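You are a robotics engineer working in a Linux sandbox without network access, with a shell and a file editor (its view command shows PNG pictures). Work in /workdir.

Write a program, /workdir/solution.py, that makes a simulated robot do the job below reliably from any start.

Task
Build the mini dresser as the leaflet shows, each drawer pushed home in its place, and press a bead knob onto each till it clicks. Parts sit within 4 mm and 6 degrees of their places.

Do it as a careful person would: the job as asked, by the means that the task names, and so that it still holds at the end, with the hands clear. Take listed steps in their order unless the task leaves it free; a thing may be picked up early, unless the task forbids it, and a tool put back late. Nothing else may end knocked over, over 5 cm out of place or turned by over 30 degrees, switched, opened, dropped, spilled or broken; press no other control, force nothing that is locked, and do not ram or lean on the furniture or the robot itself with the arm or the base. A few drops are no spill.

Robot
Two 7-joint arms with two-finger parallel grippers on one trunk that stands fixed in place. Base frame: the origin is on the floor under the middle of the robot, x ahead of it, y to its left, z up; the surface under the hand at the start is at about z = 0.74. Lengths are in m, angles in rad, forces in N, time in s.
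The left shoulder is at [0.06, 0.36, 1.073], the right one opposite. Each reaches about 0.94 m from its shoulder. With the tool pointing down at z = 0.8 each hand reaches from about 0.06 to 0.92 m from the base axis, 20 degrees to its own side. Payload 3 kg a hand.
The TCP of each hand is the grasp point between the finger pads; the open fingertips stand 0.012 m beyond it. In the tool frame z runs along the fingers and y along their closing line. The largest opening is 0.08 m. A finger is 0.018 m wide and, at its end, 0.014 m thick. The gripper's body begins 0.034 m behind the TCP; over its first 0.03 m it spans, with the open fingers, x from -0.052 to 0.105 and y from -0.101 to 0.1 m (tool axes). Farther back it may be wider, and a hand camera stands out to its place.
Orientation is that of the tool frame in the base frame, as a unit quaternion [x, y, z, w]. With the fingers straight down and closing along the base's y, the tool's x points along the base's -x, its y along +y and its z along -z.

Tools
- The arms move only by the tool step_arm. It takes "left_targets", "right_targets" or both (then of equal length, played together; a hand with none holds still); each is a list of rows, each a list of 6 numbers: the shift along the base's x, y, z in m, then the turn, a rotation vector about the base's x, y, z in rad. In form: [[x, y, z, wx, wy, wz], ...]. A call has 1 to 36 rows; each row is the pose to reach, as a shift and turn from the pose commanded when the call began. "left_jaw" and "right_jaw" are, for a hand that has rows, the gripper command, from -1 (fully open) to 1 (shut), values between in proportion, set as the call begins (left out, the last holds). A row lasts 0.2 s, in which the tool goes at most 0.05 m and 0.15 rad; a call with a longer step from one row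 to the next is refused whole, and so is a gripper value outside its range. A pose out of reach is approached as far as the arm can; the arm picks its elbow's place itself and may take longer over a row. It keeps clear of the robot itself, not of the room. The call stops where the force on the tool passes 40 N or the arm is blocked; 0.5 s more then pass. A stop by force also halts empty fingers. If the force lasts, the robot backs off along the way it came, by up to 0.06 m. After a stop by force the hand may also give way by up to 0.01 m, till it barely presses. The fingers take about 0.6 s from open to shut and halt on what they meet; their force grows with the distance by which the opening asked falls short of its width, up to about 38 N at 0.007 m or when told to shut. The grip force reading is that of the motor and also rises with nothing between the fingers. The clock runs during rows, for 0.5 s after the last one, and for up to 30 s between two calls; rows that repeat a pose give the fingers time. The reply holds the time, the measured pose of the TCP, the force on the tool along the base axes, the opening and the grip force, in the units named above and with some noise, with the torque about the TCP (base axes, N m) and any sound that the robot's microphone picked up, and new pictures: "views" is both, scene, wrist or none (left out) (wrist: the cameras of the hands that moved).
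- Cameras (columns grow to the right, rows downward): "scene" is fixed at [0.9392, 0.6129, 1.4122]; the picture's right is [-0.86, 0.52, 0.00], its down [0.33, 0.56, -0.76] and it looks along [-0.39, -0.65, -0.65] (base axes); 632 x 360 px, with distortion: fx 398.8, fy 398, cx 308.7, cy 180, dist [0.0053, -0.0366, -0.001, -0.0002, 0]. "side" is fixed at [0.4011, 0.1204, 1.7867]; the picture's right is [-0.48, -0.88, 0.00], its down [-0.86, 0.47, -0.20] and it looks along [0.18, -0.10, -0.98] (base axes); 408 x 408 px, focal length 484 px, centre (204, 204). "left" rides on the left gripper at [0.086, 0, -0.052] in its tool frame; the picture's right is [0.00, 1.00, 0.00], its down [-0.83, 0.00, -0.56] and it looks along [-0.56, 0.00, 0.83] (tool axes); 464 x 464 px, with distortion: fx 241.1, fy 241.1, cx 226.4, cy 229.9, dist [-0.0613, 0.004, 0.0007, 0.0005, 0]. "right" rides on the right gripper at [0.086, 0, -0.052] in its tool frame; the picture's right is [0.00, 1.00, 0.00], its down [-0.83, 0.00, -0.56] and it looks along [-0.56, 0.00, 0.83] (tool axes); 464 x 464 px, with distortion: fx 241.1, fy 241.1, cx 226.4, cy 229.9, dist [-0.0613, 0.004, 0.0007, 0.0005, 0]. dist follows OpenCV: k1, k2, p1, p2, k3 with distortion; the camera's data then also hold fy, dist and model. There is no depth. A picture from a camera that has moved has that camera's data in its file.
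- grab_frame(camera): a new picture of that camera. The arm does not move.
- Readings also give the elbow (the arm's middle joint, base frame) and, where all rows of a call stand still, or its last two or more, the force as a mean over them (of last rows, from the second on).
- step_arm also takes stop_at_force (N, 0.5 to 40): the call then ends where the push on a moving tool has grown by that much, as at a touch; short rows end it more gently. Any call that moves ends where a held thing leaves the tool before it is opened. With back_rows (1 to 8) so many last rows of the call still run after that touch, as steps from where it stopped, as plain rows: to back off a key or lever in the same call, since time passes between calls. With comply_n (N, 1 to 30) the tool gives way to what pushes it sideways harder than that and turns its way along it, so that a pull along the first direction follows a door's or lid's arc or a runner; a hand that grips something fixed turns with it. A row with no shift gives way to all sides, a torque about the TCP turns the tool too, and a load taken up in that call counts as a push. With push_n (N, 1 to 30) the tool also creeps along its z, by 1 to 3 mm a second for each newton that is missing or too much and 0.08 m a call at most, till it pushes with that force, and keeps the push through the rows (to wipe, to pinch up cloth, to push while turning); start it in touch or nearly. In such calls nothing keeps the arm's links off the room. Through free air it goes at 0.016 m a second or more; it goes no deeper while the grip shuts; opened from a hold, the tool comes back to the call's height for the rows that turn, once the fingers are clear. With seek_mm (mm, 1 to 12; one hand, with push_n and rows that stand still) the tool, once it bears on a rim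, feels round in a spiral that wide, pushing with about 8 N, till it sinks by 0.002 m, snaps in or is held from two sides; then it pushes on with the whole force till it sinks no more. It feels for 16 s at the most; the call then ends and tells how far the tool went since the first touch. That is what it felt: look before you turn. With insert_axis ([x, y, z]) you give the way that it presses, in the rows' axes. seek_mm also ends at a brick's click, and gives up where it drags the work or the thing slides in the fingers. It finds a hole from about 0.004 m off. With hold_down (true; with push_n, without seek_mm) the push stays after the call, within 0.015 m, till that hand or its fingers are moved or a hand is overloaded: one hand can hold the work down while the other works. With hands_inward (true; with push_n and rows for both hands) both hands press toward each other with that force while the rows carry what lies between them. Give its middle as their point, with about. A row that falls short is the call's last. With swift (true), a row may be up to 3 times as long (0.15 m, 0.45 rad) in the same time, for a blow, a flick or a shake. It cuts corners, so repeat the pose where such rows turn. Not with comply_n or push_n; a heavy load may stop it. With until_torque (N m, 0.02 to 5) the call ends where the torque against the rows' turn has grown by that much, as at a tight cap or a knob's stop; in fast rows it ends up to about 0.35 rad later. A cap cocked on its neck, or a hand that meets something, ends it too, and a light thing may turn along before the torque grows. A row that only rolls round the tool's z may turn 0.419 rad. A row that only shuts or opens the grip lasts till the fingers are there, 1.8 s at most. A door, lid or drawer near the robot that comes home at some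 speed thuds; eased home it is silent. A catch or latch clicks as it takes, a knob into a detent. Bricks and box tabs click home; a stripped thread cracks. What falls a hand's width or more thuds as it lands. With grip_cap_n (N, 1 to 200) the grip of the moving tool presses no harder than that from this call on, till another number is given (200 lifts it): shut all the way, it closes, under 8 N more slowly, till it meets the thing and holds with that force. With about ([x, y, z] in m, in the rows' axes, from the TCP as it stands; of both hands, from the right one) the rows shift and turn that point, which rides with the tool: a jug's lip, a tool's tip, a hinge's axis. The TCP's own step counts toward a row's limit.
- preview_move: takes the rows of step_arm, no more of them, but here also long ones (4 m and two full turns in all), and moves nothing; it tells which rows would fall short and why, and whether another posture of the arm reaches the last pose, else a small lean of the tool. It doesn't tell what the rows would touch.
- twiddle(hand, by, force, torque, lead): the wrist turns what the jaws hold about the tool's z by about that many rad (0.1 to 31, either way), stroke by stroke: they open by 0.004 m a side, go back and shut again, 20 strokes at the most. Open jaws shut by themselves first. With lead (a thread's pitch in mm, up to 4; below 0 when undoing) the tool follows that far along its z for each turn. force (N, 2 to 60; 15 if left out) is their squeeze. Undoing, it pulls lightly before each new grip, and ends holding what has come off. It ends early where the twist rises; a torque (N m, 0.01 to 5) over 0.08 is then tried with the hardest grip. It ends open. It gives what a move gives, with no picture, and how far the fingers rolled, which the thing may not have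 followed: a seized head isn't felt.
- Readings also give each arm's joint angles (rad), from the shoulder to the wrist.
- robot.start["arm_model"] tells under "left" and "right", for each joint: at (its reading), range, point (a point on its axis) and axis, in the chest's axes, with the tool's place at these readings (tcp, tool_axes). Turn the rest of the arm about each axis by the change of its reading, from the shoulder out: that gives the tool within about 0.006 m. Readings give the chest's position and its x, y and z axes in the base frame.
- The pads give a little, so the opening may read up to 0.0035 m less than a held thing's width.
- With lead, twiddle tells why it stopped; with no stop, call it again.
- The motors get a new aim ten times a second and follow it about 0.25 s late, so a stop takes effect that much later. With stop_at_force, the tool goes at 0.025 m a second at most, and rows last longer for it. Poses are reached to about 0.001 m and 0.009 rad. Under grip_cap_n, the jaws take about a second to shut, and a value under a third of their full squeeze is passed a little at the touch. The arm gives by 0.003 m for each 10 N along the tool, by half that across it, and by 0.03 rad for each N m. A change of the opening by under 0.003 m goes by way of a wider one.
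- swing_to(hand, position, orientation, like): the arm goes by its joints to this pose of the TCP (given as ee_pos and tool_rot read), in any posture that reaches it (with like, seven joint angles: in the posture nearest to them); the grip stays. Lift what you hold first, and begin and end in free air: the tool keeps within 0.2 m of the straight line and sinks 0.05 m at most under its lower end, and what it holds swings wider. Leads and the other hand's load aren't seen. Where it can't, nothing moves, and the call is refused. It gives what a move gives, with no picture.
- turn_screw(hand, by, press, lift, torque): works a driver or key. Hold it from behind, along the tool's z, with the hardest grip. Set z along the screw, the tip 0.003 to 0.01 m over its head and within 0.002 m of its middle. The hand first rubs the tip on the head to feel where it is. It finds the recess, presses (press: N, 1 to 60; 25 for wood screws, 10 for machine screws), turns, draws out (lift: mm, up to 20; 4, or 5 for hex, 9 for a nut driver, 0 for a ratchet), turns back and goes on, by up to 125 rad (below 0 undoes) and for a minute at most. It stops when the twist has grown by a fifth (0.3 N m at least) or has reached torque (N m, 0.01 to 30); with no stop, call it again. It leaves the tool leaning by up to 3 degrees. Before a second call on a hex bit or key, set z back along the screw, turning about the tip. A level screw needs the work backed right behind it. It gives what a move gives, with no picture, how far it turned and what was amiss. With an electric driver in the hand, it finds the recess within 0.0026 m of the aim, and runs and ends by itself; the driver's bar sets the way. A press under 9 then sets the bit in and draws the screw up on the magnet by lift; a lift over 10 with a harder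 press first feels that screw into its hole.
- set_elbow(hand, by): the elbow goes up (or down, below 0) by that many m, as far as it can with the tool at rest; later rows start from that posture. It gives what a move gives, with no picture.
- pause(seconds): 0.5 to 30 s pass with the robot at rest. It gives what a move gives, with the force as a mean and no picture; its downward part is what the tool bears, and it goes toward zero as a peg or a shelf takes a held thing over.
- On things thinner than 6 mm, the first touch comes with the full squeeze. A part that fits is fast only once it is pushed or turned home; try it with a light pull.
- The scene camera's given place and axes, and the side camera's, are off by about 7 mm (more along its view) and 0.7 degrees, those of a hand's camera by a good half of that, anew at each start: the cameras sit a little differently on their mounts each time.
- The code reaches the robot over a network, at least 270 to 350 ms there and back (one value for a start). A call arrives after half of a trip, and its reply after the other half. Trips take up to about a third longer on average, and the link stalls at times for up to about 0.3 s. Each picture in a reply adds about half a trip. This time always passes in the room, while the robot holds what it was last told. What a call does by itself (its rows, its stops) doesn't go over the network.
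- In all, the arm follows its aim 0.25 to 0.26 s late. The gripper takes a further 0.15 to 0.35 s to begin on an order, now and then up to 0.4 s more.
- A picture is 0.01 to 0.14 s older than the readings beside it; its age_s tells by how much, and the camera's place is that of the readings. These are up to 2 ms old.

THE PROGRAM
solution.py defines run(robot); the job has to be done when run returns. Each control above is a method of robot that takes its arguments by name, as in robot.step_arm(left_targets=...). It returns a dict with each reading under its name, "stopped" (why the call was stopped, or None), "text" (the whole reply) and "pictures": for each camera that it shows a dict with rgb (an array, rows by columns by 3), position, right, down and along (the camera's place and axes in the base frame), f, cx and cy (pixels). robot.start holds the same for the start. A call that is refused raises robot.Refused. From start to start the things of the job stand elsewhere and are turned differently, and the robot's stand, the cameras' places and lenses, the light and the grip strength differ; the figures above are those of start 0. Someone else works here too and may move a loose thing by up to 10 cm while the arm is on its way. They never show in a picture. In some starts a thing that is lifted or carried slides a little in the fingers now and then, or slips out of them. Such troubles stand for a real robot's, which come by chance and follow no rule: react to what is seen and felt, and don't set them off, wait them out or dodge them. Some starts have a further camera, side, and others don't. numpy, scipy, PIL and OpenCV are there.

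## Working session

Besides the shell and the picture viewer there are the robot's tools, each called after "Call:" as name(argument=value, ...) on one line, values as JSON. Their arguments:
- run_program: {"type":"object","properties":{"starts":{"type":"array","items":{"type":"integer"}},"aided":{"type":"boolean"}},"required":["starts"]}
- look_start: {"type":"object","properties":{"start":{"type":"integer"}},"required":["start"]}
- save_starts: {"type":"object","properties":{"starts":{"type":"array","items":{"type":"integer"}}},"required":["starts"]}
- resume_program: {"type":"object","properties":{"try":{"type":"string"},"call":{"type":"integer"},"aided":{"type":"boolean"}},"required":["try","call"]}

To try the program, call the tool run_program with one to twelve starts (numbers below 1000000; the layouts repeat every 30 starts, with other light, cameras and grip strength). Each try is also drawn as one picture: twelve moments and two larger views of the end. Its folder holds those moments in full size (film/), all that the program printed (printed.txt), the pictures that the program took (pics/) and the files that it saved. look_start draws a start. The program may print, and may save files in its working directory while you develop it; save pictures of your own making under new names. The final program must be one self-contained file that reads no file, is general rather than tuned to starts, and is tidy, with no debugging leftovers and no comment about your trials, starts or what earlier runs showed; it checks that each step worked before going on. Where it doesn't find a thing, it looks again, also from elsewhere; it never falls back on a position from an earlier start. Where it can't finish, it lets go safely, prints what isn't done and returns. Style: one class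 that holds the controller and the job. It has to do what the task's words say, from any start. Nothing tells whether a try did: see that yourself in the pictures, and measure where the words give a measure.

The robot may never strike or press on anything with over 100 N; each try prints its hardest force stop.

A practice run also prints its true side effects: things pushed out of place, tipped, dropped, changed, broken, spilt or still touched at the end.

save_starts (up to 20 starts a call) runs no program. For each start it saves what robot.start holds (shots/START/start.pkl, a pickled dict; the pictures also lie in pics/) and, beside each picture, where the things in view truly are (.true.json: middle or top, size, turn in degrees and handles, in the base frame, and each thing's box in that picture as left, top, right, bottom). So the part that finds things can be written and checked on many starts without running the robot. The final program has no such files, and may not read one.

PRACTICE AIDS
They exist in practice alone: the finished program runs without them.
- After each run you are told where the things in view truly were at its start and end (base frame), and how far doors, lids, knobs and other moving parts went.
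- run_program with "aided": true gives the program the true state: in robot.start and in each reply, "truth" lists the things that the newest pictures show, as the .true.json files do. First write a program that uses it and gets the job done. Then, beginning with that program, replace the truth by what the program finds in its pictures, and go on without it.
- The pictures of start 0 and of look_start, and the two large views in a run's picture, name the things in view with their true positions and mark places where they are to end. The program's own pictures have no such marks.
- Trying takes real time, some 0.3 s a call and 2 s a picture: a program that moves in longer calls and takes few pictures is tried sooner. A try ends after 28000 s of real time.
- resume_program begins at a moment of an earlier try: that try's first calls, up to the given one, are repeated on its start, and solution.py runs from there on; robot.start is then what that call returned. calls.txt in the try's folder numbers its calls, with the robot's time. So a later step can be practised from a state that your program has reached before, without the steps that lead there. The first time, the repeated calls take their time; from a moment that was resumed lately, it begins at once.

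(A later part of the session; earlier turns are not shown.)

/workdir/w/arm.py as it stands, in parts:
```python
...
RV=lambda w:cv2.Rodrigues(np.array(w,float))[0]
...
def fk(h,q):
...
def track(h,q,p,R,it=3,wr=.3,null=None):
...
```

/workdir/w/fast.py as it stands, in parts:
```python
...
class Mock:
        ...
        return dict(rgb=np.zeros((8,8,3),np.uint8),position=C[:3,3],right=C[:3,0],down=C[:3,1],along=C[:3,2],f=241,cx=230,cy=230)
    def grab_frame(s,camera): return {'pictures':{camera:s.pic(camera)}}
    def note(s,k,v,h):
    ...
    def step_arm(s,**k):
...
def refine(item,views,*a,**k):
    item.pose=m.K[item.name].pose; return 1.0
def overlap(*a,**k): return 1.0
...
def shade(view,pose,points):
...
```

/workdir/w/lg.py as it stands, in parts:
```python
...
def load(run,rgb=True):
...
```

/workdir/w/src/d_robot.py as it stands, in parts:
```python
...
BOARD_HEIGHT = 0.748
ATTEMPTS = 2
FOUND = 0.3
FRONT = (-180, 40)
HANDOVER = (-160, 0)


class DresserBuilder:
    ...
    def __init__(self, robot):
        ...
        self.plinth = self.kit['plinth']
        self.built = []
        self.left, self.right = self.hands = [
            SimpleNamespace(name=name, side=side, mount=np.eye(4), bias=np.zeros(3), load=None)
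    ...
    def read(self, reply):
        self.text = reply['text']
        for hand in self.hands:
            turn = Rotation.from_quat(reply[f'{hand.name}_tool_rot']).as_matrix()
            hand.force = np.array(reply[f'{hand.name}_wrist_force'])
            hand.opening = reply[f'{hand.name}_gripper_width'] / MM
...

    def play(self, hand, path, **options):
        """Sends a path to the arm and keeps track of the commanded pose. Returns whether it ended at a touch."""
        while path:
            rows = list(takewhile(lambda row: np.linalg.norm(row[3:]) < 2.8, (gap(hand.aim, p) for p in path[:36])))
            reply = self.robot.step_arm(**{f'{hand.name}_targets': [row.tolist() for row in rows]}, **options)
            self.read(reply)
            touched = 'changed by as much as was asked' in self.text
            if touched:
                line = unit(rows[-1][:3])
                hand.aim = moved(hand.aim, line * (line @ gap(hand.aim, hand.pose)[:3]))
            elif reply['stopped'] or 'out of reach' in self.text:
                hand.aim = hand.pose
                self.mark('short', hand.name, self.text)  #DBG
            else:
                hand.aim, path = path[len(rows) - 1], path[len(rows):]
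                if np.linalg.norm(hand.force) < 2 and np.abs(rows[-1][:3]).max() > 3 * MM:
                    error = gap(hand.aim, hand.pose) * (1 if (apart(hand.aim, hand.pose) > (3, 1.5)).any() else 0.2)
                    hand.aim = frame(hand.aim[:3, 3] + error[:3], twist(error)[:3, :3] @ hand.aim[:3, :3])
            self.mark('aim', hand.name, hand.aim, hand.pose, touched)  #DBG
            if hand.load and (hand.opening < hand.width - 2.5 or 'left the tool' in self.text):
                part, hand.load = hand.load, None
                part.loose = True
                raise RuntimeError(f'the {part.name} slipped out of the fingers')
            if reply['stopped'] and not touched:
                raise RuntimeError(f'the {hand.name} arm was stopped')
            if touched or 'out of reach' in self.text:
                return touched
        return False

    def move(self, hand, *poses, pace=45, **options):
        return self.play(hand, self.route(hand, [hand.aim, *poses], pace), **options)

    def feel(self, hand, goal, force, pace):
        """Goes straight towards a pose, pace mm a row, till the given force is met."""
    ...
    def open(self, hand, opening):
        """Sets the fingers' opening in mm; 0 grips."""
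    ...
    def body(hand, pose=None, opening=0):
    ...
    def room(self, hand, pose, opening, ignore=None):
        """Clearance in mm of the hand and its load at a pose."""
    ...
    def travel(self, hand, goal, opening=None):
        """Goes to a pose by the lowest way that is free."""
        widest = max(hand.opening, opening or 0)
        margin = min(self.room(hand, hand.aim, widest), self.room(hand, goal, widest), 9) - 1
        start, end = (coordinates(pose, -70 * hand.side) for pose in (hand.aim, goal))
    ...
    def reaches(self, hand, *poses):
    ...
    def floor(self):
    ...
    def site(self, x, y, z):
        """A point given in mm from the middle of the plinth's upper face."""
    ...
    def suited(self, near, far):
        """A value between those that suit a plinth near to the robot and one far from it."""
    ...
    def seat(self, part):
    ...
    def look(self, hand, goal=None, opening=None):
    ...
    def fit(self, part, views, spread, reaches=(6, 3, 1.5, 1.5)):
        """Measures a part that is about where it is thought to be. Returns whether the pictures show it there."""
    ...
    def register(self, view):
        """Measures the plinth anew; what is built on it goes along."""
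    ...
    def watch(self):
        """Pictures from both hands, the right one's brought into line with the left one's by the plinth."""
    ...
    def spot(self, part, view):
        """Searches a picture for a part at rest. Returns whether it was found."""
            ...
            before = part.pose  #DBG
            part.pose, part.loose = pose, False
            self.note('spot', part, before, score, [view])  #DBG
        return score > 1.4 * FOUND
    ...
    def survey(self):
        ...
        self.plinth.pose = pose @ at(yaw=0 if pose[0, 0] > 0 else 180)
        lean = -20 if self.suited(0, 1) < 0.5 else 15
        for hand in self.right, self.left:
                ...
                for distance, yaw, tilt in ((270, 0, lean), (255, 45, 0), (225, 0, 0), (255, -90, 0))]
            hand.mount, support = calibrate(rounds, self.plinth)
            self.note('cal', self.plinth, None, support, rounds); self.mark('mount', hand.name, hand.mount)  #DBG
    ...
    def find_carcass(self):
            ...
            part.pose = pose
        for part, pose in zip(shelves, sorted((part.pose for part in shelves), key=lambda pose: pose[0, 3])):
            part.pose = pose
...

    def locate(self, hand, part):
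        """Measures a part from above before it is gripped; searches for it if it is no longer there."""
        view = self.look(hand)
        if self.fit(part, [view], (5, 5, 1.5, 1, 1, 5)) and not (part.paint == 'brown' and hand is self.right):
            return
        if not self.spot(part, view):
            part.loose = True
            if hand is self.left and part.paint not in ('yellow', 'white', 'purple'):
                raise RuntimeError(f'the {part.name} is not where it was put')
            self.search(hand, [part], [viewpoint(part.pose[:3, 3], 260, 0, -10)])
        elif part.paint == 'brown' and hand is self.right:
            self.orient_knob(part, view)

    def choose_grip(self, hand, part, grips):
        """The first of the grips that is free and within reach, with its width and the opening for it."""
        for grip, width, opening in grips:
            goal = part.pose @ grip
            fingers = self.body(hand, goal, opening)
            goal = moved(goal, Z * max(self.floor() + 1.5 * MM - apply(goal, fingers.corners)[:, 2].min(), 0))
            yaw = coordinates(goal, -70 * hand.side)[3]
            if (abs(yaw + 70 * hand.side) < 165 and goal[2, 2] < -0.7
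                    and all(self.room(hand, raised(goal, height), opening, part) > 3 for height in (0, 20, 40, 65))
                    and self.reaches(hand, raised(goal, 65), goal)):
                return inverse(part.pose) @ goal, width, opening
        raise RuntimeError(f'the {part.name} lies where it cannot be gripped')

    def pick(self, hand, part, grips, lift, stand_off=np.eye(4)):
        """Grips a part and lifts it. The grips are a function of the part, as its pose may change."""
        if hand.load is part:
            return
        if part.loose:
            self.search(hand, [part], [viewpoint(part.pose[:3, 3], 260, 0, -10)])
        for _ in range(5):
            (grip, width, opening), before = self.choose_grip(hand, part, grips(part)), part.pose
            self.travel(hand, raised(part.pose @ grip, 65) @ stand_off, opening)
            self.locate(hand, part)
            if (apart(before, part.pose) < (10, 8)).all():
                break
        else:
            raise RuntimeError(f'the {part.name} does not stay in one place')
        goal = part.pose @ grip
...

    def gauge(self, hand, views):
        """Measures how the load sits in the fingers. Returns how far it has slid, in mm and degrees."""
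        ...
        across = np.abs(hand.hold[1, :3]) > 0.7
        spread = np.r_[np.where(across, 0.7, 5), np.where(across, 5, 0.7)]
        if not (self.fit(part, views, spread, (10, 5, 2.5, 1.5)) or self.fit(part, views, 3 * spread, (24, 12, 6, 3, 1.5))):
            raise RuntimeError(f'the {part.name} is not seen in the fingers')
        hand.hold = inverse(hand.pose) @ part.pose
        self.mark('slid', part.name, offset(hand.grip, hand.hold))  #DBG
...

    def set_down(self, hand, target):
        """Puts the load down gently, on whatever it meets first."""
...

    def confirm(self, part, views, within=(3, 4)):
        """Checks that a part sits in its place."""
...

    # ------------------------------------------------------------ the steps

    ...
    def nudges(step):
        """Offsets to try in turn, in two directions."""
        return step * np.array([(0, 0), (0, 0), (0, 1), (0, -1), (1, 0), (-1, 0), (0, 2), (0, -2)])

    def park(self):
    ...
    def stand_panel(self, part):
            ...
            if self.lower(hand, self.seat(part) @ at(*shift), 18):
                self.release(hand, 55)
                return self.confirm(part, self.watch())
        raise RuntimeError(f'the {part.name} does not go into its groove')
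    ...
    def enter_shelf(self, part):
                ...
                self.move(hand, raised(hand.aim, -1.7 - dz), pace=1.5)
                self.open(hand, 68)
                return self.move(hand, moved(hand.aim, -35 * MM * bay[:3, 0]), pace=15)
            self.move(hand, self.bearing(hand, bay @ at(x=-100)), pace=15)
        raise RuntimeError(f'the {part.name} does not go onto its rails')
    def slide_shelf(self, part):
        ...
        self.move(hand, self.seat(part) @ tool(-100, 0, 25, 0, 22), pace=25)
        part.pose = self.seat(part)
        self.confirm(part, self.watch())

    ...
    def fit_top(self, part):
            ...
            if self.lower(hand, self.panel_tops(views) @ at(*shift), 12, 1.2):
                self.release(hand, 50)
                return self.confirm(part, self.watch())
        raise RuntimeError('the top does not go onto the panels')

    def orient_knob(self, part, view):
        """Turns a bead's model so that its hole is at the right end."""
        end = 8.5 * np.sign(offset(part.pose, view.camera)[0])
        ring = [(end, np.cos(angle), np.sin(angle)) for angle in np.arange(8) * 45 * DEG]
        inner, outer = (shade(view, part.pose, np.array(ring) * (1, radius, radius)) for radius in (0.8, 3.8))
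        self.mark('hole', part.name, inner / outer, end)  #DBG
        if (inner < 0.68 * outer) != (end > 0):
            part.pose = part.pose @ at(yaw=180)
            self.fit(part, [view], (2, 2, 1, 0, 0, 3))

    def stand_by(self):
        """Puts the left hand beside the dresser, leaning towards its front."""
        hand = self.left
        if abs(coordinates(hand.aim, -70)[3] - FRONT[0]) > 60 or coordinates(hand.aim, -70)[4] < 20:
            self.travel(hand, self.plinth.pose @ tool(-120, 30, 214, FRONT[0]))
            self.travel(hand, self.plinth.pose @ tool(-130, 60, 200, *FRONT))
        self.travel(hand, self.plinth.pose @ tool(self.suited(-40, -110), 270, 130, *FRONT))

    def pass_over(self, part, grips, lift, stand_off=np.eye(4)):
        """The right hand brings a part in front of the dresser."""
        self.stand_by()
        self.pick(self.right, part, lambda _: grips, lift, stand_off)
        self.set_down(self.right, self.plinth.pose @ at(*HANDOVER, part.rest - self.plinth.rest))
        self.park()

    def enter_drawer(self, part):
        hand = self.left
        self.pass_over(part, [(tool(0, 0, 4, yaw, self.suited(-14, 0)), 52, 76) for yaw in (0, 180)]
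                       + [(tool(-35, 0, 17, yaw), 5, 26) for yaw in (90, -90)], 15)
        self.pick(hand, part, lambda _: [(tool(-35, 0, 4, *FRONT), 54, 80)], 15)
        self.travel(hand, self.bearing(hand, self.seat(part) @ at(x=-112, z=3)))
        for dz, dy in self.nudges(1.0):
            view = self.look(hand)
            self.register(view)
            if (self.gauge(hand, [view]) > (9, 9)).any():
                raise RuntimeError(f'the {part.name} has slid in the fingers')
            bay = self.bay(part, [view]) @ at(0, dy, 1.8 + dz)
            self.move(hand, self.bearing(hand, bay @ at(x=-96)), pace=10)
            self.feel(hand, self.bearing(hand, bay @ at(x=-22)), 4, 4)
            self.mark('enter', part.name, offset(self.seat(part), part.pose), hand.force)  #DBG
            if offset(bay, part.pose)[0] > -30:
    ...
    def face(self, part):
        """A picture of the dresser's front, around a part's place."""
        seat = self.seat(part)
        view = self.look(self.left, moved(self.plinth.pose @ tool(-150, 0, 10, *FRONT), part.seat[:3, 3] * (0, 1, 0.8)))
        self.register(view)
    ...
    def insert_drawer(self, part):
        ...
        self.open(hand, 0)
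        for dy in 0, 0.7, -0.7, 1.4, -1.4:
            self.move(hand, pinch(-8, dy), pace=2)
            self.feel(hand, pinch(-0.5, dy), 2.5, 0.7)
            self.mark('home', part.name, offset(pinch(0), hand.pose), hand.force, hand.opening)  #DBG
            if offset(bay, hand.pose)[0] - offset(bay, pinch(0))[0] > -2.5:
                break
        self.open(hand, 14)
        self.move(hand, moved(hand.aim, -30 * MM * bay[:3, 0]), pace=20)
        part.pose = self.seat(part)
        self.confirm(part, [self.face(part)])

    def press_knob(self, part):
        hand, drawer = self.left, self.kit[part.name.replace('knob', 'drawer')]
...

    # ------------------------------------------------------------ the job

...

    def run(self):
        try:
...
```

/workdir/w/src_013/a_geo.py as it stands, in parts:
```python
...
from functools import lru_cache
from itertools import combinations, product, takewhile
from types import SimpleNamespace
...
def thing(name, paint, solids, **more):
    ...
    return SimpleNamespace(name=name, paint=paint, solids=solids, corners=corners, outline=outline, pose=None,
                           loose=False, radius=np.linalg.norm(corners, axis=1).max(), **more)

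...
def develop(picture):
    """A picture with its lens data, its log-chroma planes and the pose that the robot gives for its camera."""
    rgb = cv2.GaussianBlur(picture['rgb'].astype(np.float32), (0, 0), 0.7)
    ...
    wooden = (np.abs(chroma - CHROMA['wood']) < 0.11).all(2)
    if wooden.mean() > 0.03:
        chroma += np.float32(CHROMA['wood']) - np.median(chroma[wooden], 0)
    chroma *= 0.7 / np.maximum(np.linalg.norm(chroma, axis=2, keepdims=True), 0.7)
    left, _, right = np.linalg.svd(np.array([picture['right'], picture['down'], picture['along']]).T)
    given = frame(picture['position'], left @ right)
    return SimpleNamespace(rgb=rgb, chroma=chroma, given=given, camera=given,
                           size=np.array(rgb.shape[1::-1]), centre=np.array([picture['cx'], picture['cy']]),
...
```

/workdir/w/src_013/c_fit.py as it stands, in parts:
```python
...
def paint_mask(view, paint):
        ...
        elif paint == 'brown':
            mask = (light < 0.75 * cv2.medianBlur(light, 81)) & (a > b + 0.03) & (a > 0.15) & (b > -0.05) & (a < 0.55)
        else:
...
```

```bash
cd /workdir/w && python - <<'E'
def sub(f,a,b,n=1):
    s=open('src/'+f).read(); assert s.count(a)>=1,a; open('src/'+f,'w').write(s.replace(a,b) if n==0 else s.replace(a,b,n))
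def between(f,a,b,new):
    s=open('src/'+f).read(); i=s.index(a); j=s.index(b,i); open('src/'+f,'w').write(s[:i]+new+s[j:])
# brown mask by the board's brightness
sub('a_geo.py',"""    if wooden.mean() > 0.03:
        chroma += np.float32(CHROMA['wood']) - np.median(chroma[wooden], 0)
""","""    level = np.median(rgb.max(2))
    if wooden.mean() > 0.03:
        chroma += np.float32(CHROMA['wood']) - np.median(chroma[wooden], 0)
        level = np.percentile(rgb[wooden].max(1), 70)
""")
sub('a_geo.py',"SimpleNamespace(rgb=rgb, chroma=chroma, given=given, camera=given,","SimpleNamespace(rgb=rgb, chroma=chroma, level=level, given=given, camera=given,")
sub('a_geo.py','''"""A picture with its lens data, its log-chroma planes and the pose that the robot gives for its camera."""''','''"""A picture with its lens data, its camera's given pose, and its log-chroma planes, balanced on the board."""''')
sub('c_fit.py',"(light < 0.75 * cv2.medianBlur(light, 81)) & (a > b + 0.03) & (a > 0.15) & (b > -0.05) & (a < 0.55)","(light < 0.57 * view.level) & (a > b + 0.02) & (a > 0.15) & (b > -0.08) & (a < 0.58)")
d='d_robot.py'
sub(d,"""        self.text = reply['text']
""","""        self.text = reply['text']
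        if 'snap' in self.text or 'pop' in self.text:
            self.clicked = self.text.rfind('snap') > self.text.rfind('pop')
""")
sub(d,"        self.built = []\n","        self.built, self.clicked = [], False\n")
between(d,"    def play(","    def move(",'''    def play(self, hand, path, **options):
        """Sends a path to the arm and keeps track of the commanded pose. Returns whether it ended at a touch."""
        while path:
            rows = list(takewhile(lambda row: np.linalg.norm(row[3:]) < 2.8, (gap(hand.aim, p) for p in path[:36])))
            reply = self.robot.step_arm(**{f'{hand.name}_targets': [row.tolist() for row in rows]}, **options)
            self.read(reply)
            touched, reached = 'changed by as much as was asked' in self.text, path[len(rows) - 1]
            astray = bool(reply['stopped']) or (apart(reached, hand.pose) > (5, 3)).any()
            if touched:
                line = unit(rows[-1][:3])
                hand.aim = moved(hand.aim, line * (line @ gap(hand.aim, hand.pose)[:3]))
            elif astray:
                hand.aim = hand.pose
                self.mark('short', hand.name, self.text)  #DBG
            else:
                hand.aim, path = reached, path[len(rows):]
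                if np.linalg.norm(hand.force) < 2 and np.abs(rows[-1][:3]).max() > 3 * MM:
                    error = gap(hand.aim, hand.pose) * (1 if (apart(hand.aim, hand.pose) > (3, 1.5)).any() else 0.2)
                    hand.aim = frame(hand.aim[:3, 3] + error[:3], twist(error)[:3, :3] @ hand.aim[:3, :3])
            self.mark('aim', hand.name, hand.aim, hand.pose, touched)  #DBG
            if hand.load and (hand.opening < hand.width - 2.5 or 'left the tool' in self.text):
                part, hand.load = hand.load, None
                part.loose = True
                self.move(hand, raised(hand.aim, 0))
                raise RuntimeError(f'the {part.name} slipped out of the fingers')
            if reply['stopped'] and not touched:
                raise RuntimeError(f'the {hand.name} arm was stopped')
            if touched or astray:
                return touched
        return False

''')
sub(d,"""                self.move(hand, raised(hand.aim, 0))
""","""                self.read(self.robot.pause(seconds=1))
""")
sub(d,"""        widest = max(hand.opening, opening or 0)
""","""        if (apart(hand.aim, goal) < 1).all() and (opening is None or abs(opening - hand.opening) < 2):
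            return False
        widest = max(hand.opening, opening or 0)
""")
between(d,"        lean = -20 if","            hand.mount, support",'''        lean, back = self.suited(0, 14), self.suited(-20, -5)
        for hand in self.right, self.left:
            rounds = [views[hand.name]] + [
                self.look(hand, viewpoint(self.site(0, 0, 0), distance, yaw * hand.side, tilt))
                for distance, yaw, tilt in ((270, 0, back), (255, 45, lean), (225, 0, lean), (255, -90, 0))]
''')
between(d,"    def locate(","    def gauge(",'''    def locate(self, hand, part):
        """Measures a part from above before it is gripped; searches for it if it is no longer there."""
        view = self.look(hand)
        play = (5, 5, 0, 0, 0, 8) if part.paint == 'brown' else (5, 5, 1, 0.5, 0.5, 5)
        if not (self.fit(part, [view], play) or self.spot(part, view)):
            part.loose = True
            if hand is self.left and part.paint not in ('yellow', 'white', 'purple'):
                raise RuntimeError(f'the {part.name} is not where it was put')
            self.search(hand, [part], [viewpoint(part.pose[:3, 3], 260, 0, -10)])
        elif part.paint == 'brown':
            self.orient_knob(part, view)

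    def choose_grip(self, hand, part, grips):
        """The first of the grips that is free and within reach: the tool's pose, the width and the opening for it."""
        for grip, width, opening in grips(part):
            goal = part.pose @ grip
            fingers = self.body(hand, goal, opening)
            goal = moved(goal, Z * max(self.floor() + 1.5 * MM - apply(goal, fingers.corners)[:, 2].min(), 0))
            yaw = coordinates(goal, -70 * hand.side)[3]
            if (abs(yaw + 70 * hand.side) < 165 and goal[2, 2] < -0.7
                    and all(self.room(hand, raised(goal, height), opening, part) > 3 for height in (0, 20, 40, 65))
                    and self.reaches(hand, raised(goal, 65), goal)):
                return goal, width, opening
        raise RuntimeError(f'the {part.name} lies where it cannot be gripped')

    def pick(self, hand, part, grips, lift, stand_off=np.eye(4)):
        """Grips a part and lifts it. The grips are a function of the part, as its pose may change."""
        if hand.load is part:
            return
        if part.loose:
            self.search(hand, [part], [viewpoint(part.pose[:3, 3], 260, 0, -10)])
        goal, width, opening = self.choose_grip(hand, part, grips)
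        for _ in range(6):
            self.travel(hand, raised(goal, 65) @ stand_off, opening)
            self.locate(hand, part)
            before, (goal, width, opening) = goal, self.choose_grip(hand, part, grips)
            if (apart(before, goal) < (10, 10)).all():
                break
        else:
            raise RuntimeError(f'the {part.name} does not stay in one place')
        self.move(hand, raised(goal, 45))
        for _ in range(2):
            self.move(hand, goal, pace=7, stop_at_force=4)
            if apart(hand.pose, goal)[0] < 2:
                self.open(hand, 0)
                break
        if abs(hand.opening - width) > 3:
            self.open(hand, opening)
            self.move(hand, raised(hand.aim, 60))
            raise RuntimeError(f'the fingers did not close on the {part.name}')
        self.take(hand, part, goal, opening)
        self.move(hand, raised(hand.aim, lift), pace=12)

    @staticmethod
    def take(hand, part, goal, opening):
        """Notes how a part sits in the fingers, which were sent to a goal and have centred it between them."""
        miss = offset(hand.pose, goal)
        hand.hold = hand.grip = at(miss[0], 0, miss[2]) @ inverse(goal) @ part.pose
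        hand.load, hand.width, hand.source, hand.clear = part, hand.opening, part.pose, opening

''')
sub(d,"""        spread = np.r_[np.where(across, 0.7, 5), np.where(across, 5, 0.7)]
""","""        spread = np.r_[np.where(across, 0.7, 5), np.where(across, 5, 0.7)]
        if part.paint == 'brown':
            spread = np.array([2, 0.3, 0.4, 0, 1, 0.5])
""")
between(d,"    def confirm(","    # ------------------------------------------------------------ the steps",'''    def confirm(self, part, views, play):
        """Checks that a part sits in its place; play is the freedom that it has there."""
        if not self.fit(part, views, play):
            raise RuntimeError(f'the {part.name} is not seen in its place')
        if (apart(self.seat(part), part.pose) > (3, 4)).any():
            raise RuntimeError(f'the {part.name} is not home')

''')
sub(d,"""        return step * np.array([(0, 0), (0, 0), (0, 1), (0, -1), (1, 0), (-1, 0), (0, 2), (0, -2)])""","""        return step * np.array([(0, 0), (0, 0), (0, 1), (0, -1), (-1, 0), (1, 0), (-1, 1), (-1, -1), (1, 1), (1, -1),
                                (-2, 0), (2, 0), (0, 2), (0, -2)])""")
sub(d,"""                self.release(hand, 55)
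                return self.confirm(part, self.watch())""","""                self.release(hand, 55)
                return self.confirm(part, self.watch(), (1.5, 1, 1, 1.5, 1, 1))""")
sub(d,"""        part.pose = self.seat(part)
        self.confirm(part, self.watch())""","""        part.pose = self.seat(part)
        self.confirm(part, self.watch(), (3, 0.7, 0.5, 0.5, 0.5, 1))""")
sub(d,"""                self.release(hand, 50)
                return self.confirm(part, self.watch())""","""                self.release(hand, 50)
                return self.confirm(part, self.watch(), (2, 2, 1.5, 1.5, 1.5, 1.5))""")
between(d,"    def orient_knob(","    def enter_drawer(",'''    def orient_knob(self, part, view):
        """Turns a bead's model so that its hole is at the right end, if the picture shows an end well."""
        eye = unit(offset(part.pose, view.camera)[:3])
        if abs(eye[0]) > 0.45:
            ring = [(8.5 * np.sign(eye[0]), np.cos(angle), np.sin(angle)) for angle in np.arange(8) * 45 * DEG]
            inner, outer = (shade(view, part.pose, np.array(ring) * (1, radius, radius)) for radius in (0.8, 3.8))
            self.mark('hole', part.name, inner / outer, eye[0])  #DBG
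            if (inner < 0.6 * outer) != (eye[0] > 0):
                part.pose = part.pose @ at(yaw=180)
                self.fit(part, [view], (2, 2, 0, 0, 0, 3))
            part.oriented = True

    def stand_by(self):
        """Puts the left hand beside the dresser, leaning towards its front."""
        hand = self.left
        if abs(coordinates(hand.aim, -70)[3] - FRONT[0]) > 60 or coordinates(hand.aim, -70)[4] < 20:
            self.travel(hand, self.plinth.pose @ tool(-110, 30, 205, FRONT[0]))
            self.travel(hand, self.plinth.pose @ tool(-110, 30, 190, *FRONT))
        self.travel(hand, self.plinth.pose @ at(self.suited(-40, -100), 290, 130, 22) @ tool(0, 0, 0, *FRONT))

    def loose_grips(self, part):
        """The right hand's grips on a drawer or a bead, those that need the least turning first."""
        if part.paint == 'brown':
            grips = [(tool(2, 0, 6.5, yaw), 16, 40) for yaw in (0, 180)]
            grips += [(tool(0, 0, 6.5, yaw), 17, 40) for yaw in (90, -90) if part.oriented]
        else:
            grips = [(tool(0, 0, 4, yaw), 52, 76) for yaw in (0, 180)]
            grips += [(tool(-35, 0, 17, yaw), 5, 26) for yaw in (90, -90)]

        def turning(grip):
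            now, then = (abs(coordinates(pose @ grip[0], 70)[3] - 15) for pose in (part.pose, self.plinth.pose))
            return max(now, then) if part.oriented else now

        leans = self.suited(-14, 0), 18
        return [(grip @ at(pitch=-lean), *rest) for lean in leans for grip, *rest in sorted(grips, key=turning)]

    def pass_over(self, part):
        """The right hand brings a part in front of the dresser."""
        hand = self.right
        self.stand_by()
        self.pick(hand, part, self.loose_grips, 14, at(x=30 if part.paint == 'brown' else 0))
        spots = [self.plinth.pose @ at(x, y, part.rest - self.plinth.rest) for x, y in HANDOVERS]
        self.set_down(hand, max(spots, key=lambda spot: min(self.room(hand, self.bearing(hand, spot), 80), 15)))
        self.park()

''')
sub(d,"HANDOVER = (-160, 0)","HANDOVERS = (-160, 0), (-185, 0), (-170, -50), (-170, 50)")
sub(d,"""        self.pass_over(part, [(tool(0, 0, 4, yaw, self.suited(-14, 0)), 52, 76) for yaw in (0, 180)]
                       + [(tool(-35, 0, 17, yaw), 5, 26) for yaw in (90, -90)], 15)
""","""        self.pass_over(part)
""")
sub(d,"""        seat = self.seat(part)
        view = self.look(self.left""","""        view = self.look(self.left""")
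sub(d,"""        for dy in 0, 0.7, -0.7, 1.4, -1.4:
            self.move(hand, pinch(-8, dy), pace=2)
            self.feel(hand, pinch(-0.5, dy), 2.5, 0.7)
            self.mark('home', part.name, offset(pinch(0), hand.pose), hand.force, hand.opening)  #DBG
            if offset(bay, hand.pose)[0] - offset(bay, pinch(0))[0] > -2.5:
                break
""","""        for dy in 0, 0.7, -0.7, 0, 1.4, -1.4:
            self.move(hand, pinch(-8, dy), pace=2)
            for _ in range(3):
                self.feel(hand, pinch(-0.5, dy), 2.5, 0.7)
                short = gap(hand.pose, pinch(0))[:3] @ bay[:3, 0] / MM
                self.mark('home', part.name, dy, gap(pinch(0), hand.pose)[:3] / MM, hand.force, hand.opening)  #DBG
                if not 2 < short < 5.3:
                    break
            if short <= 2:
                break
""")
sub(d,"self.confirm(part, [self.face(part)])","self.confirm(part, [self.face(part)], (3, 0.7, 0.3, 0.3, 0.5, 1))")
between(d,"    def press_knob(","    # ------------------------------------------------------------ the job",'''    def thread_knob(self, part):
        """Fetches a bead and feels for the peg with its hole."""
        hand, drawer = self.left, self.kit[part.name.replace('knob', 'drawer')]
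        self.pass_over(part)
        self.pick(hand, part, lambda _: [(KNOB_GRIP, 16, 40)] if part.oriented else [], 12)
        self.clicked = False
        for count, (dz, dy) in enumerate(self.nudges(0.8)):
            if count % 5 == 0:
                self.travel(hand, self.bearing(hand, self.seat(part) @ at(x=-75)))
                view = self.look(hand)
                self.register(view)
                self.fit(drawer, [view], (1.5, 1, 0.1, 0, 0, 0.7), (4, 2, 1.5))
                if (self.gauge(hand, [view]) > (3, 8)).any():
                    raise RuntimeError(f'the {part.name} has slid in the fingers')
            peg = self.seat(part) @ at(0, offset(self.seat(part), drawer.pose @ at(x=-44))[1] + dy, dz)
            self.move(hand, self.bearing(hand, peg @ at(x=-10)), pace=20)
            self.feel(hand, self.bearing(hand, peg @ at(x=-2)), 2.5, 0.7)
            self.mark('peg', part.name, offset(self.seat(part), part.pose), (dy, dz), hand.force, self.clicked)  #DBG
            if offset(peg, part.pose)[0] > -4.5:
                return
            self.move(hand, self.bearing(hand, peg @ at(x=-10)), pace=4)
        self.move(hand, self.bearing(hand, self.seat(part) @ at(x=-40)), pace=20)
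        raise RuntimeError(f'the {part.name} does not go onto its peg')

    def regrip_knob(self, part):
        """Takes hold of a bead that already sits on its peg."""
        hand = self.left
        self.fit(part, [self.face(part)], (5, 0.7, 0.3, 0, 0.5, 1), (12, 6, 3, 1.5))
        goal = part.pose @ KNOB_GRIP
        self.travel(hand, moved(goal, -25 * MM * part.pose[:3, 0]), 21)
        self.move(hand, goal, pace=4, stop_at_force=3)
        self.open(hand, 0)
        if abs(hand.opening - 16) > 3:
            part.loose = True
            self.back_off(21)
            raise RuntimeError(f'the {part.name} is not on its peg')
        self.take(hand, part, goal, 21)
        self.feel(hand, self.bearing(hand, moved(part.pose, X * gap(part.pose, self.seat(part))[0])), 2.5, 0.7)

    def press_knob(self, part):
        hand = self.left
        (self.regrip_knob if self.entered(part) else self.thread_knob)(part)
        while not self.clicked and offset(self.seat(part), part.pose)[0] < 3 and hand.force[0] > -5:
            self.play(hand, [moved(hand.aim, 0.7 * MM * self.plinth.pose[:3, 0])] * 2)
            self.mark('press', part.name, offset(self.seat(part), part.pose), hand.force, self.clicked)  #DBG
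        self.back_off(21)
        part.pose = self.seat(part)
        if not self.clicked:
            raise RuntimeError(f'the {part.name} has not clicked')
        self.confirm(part, [self.face(part)], (3, 0.7, 0.3, 0, 0.5, 1))

''')
sub(d,"""        self.open(hand, 14)
        self.move(hand, moved(hand.aim, -30 * MM * bay[:3, 0]), pace=20)
""","""        self.back_off(14)
""")
sub(d,"""                self.open(hand, 68)
                self.move(hand, moved(hand.aim, -25 * MM * bay[:3, 0]), pace=15)
""","""                self.back_off(68)
""")
sub(d,"""                self.open(hand, 68)
                return self.move(hand, moved(hand.aim, -35 * MM * bay[:3, 0]), pace=15)
""","""                return self.back_off(68)
""")
sub(d,"""    def set_down(""",'''    def back_off(self, opening):
        """Lets go at the dresser's front and draws the left hand straight back."""
        self.open(self.left, opening)
        self.move(self.left, moved(self.left.aim, -30 * MM * self.plinth.pose[:3, 0]), pace=15)

    def set_down(''')
sub(d,"FRONT = (-180, 40)\n","FRONT = (-180, 40)\nKNOB_GRIP = tool(-7.7, 0, 8.5, *FRONT)\n")
sub(d,"            part.pose, part.loose = pose, False\n","            part.pose, part.loose, part.oriented = pose, False, part.paint != 'brown'\n")
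sub('a_geo.py',"loose=False, radius","loose=False, oriented=False, radius")
between(d,"        self.stand_by()\n        self.search(self.right, self.parts('drawer')","    def run(",'''        self.stand_by()
        self.search(self.right, self.parts('drawer') + self.parts('knob'),
                    [viewpoint(self.site(*point), distance, 0, -12) for point, distance in (
                        ((-55, -240, 0), 260), ((-40, -335, -10), 190), ((-110, -335, -10), 190))])
        fitted = [self.attempt(self.insert_drawer, part) for part in self.parts('drawer')]
        for part in compress(self.parts('knob'), fitted):
            self.attempt(self.press_knob, part)

''')
sub('a_geo.py',"combinations, product","combinations, compress, product")
sub(d,"ATTEMPTS = 2","ATTEMPTS = 4")
sub(d,"""        for part, pose in zip(shelves,""","""        for part in uprights:
            self.fit(part, [self.last_view], (3, 3, 0.5, 0, 0, 2))
        for part, pose in zip(shelves,""") if False else None
s=open('fast.py').read()
s=s.replace("    item.pose=m.K[item.name].pose; return 1.0","    T=m.K[item.name].pose\n    if 'shelf' in item.name and apart(T,item.pose)[1]>90: T=m.K[item.name].pose=T@at(yaw=180)\n    item.pose=T; return 1.0")
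s=s.replace("    def grab_frame","    def pause(s,seconds): return s.reply()\n    def grab_frame")
open('fast.py','w').write(s)
E
python build.py; python - <<'E'
import sys; sys.path.insert(0,'/workdir/w')
from vt import *
print(coordinates(tool(0,0,0,0)@at(pitch=-14),0))
E
time python fast.py 5 21 30 8
```

```text
1256 lines
[ 0.  0.  0.  0. 14. -0.]
== 5 ((535, 95), (-150, 164, 87))
The dresser is built.
  calls 322 rows 1988 pics 82 swings 0
   l jump -0.623 top [-150  164   53   -3    0    0]
   l limit j4 0.000 left shelf [-141  243   55    0   14    0]
   l q3 -2.095 top [   0    0  116 -180    0    0]
   l sing drawer 0.023 blue drawer [ -40  290  130 -152   37   17]
   l sing knob 0.017 orange knob [ -57  240  114 -157   37   15]
   l sing shelf 0.015 left shelf [-141  122   55    0   14    0]
   l sing top 0.021 top [-150  164   53   -3    0    0]
   wall 0.049 survey [ -85 -375  304   28    0    0]
== 21 ((735, -55), (-184, 206, -103))
The dresser is built.
  calls 320 rows 1945 pics 82 swings 0
   l sing knob 0.037 blue knob [-110  280  190 -180   40    0]
   l sing panel 0.037 back panel [ 42  28 110 -90   0 -10]
   l stretch 0.779 back panel [ 42  28 110 -90   0 -10]
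== 30 ((535, -55), (-190, 30, 10))
The dresser is built.
  calls 321 rows 1992 pics 82 swings 0
   l limit j4 0.088 left shelf [-141  335   55    0   14    0]
   l q3 -1.103 left shelf [-141  335   55    0   14    0]
   l sing shelf 0.023 left shelf [-82 335  55   0  14   0]
   r limit j4 0.142 teal drawer [-195 -155   97   90    0  -14]
== 8 ((735, 95), (-151, 93, -87))
The dresser is built.
  calls 320 rows 1940 pics 82 swings 0
   l sing drawer 0.036 blue drawer [-100  290  130 -152   37   17]
   l sing knob 0.025 blue knob [-113  257  181 -180   40    0]
   l sing top 0.038 top [-101  263  136 -155   37   16]
   r sing survey 0.034 survey [-66  66 141 -46  10 -10]
   r stretch 0.754 survey [-66  66 141 -46  10 -10]
   wall 0.049 survey [-285 -375  304   28    0    0]
real	1m45.438s
user	1m45.364s
sys	0m0.165s
```

```bash
cd /workdir/w && cat > t12.py <<'E'
from lg import *
import arm
def sv(h,q):
    x,_,pts,ax=arm.fk(h,q); return np.linalg.svd(np.r_[np.cross(ax,x-pts).T,ax.T*.3])[1][-1]
for run in('012_start35','012_start37'):
    L=load(run,False); last=None; n=0
    for e in L:
        if e[0]=='step_arm' and 'left_joint angles' in e[2]:
            if last and 'left_targets' in e[1]:
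                q0=np.array(last['left_joint angles']); q1=np.array(e[2]['left_joint angles'])
                if min(sv('left',q0),sv('left',q1))<0.035 and abs(q1-q0).max()>.1 and n<14:
                    p,R,_,_=arm.fk('left',q0); q=q0; n+=1
                    for r in np.array(e[1]['left_targets']): q=arm.track('left',q,p+r[:3],arm.RV(r[3:])@R,it=4)
                    print(run,np.array(e[2]['left_ee_pos']),q1,'sv%.3f'%sv('left',q1),'pred-real',q-q1,'reach' in e[2]['text'])
            last=e[2]
E
python t12.py
```

```text
(no output)
```

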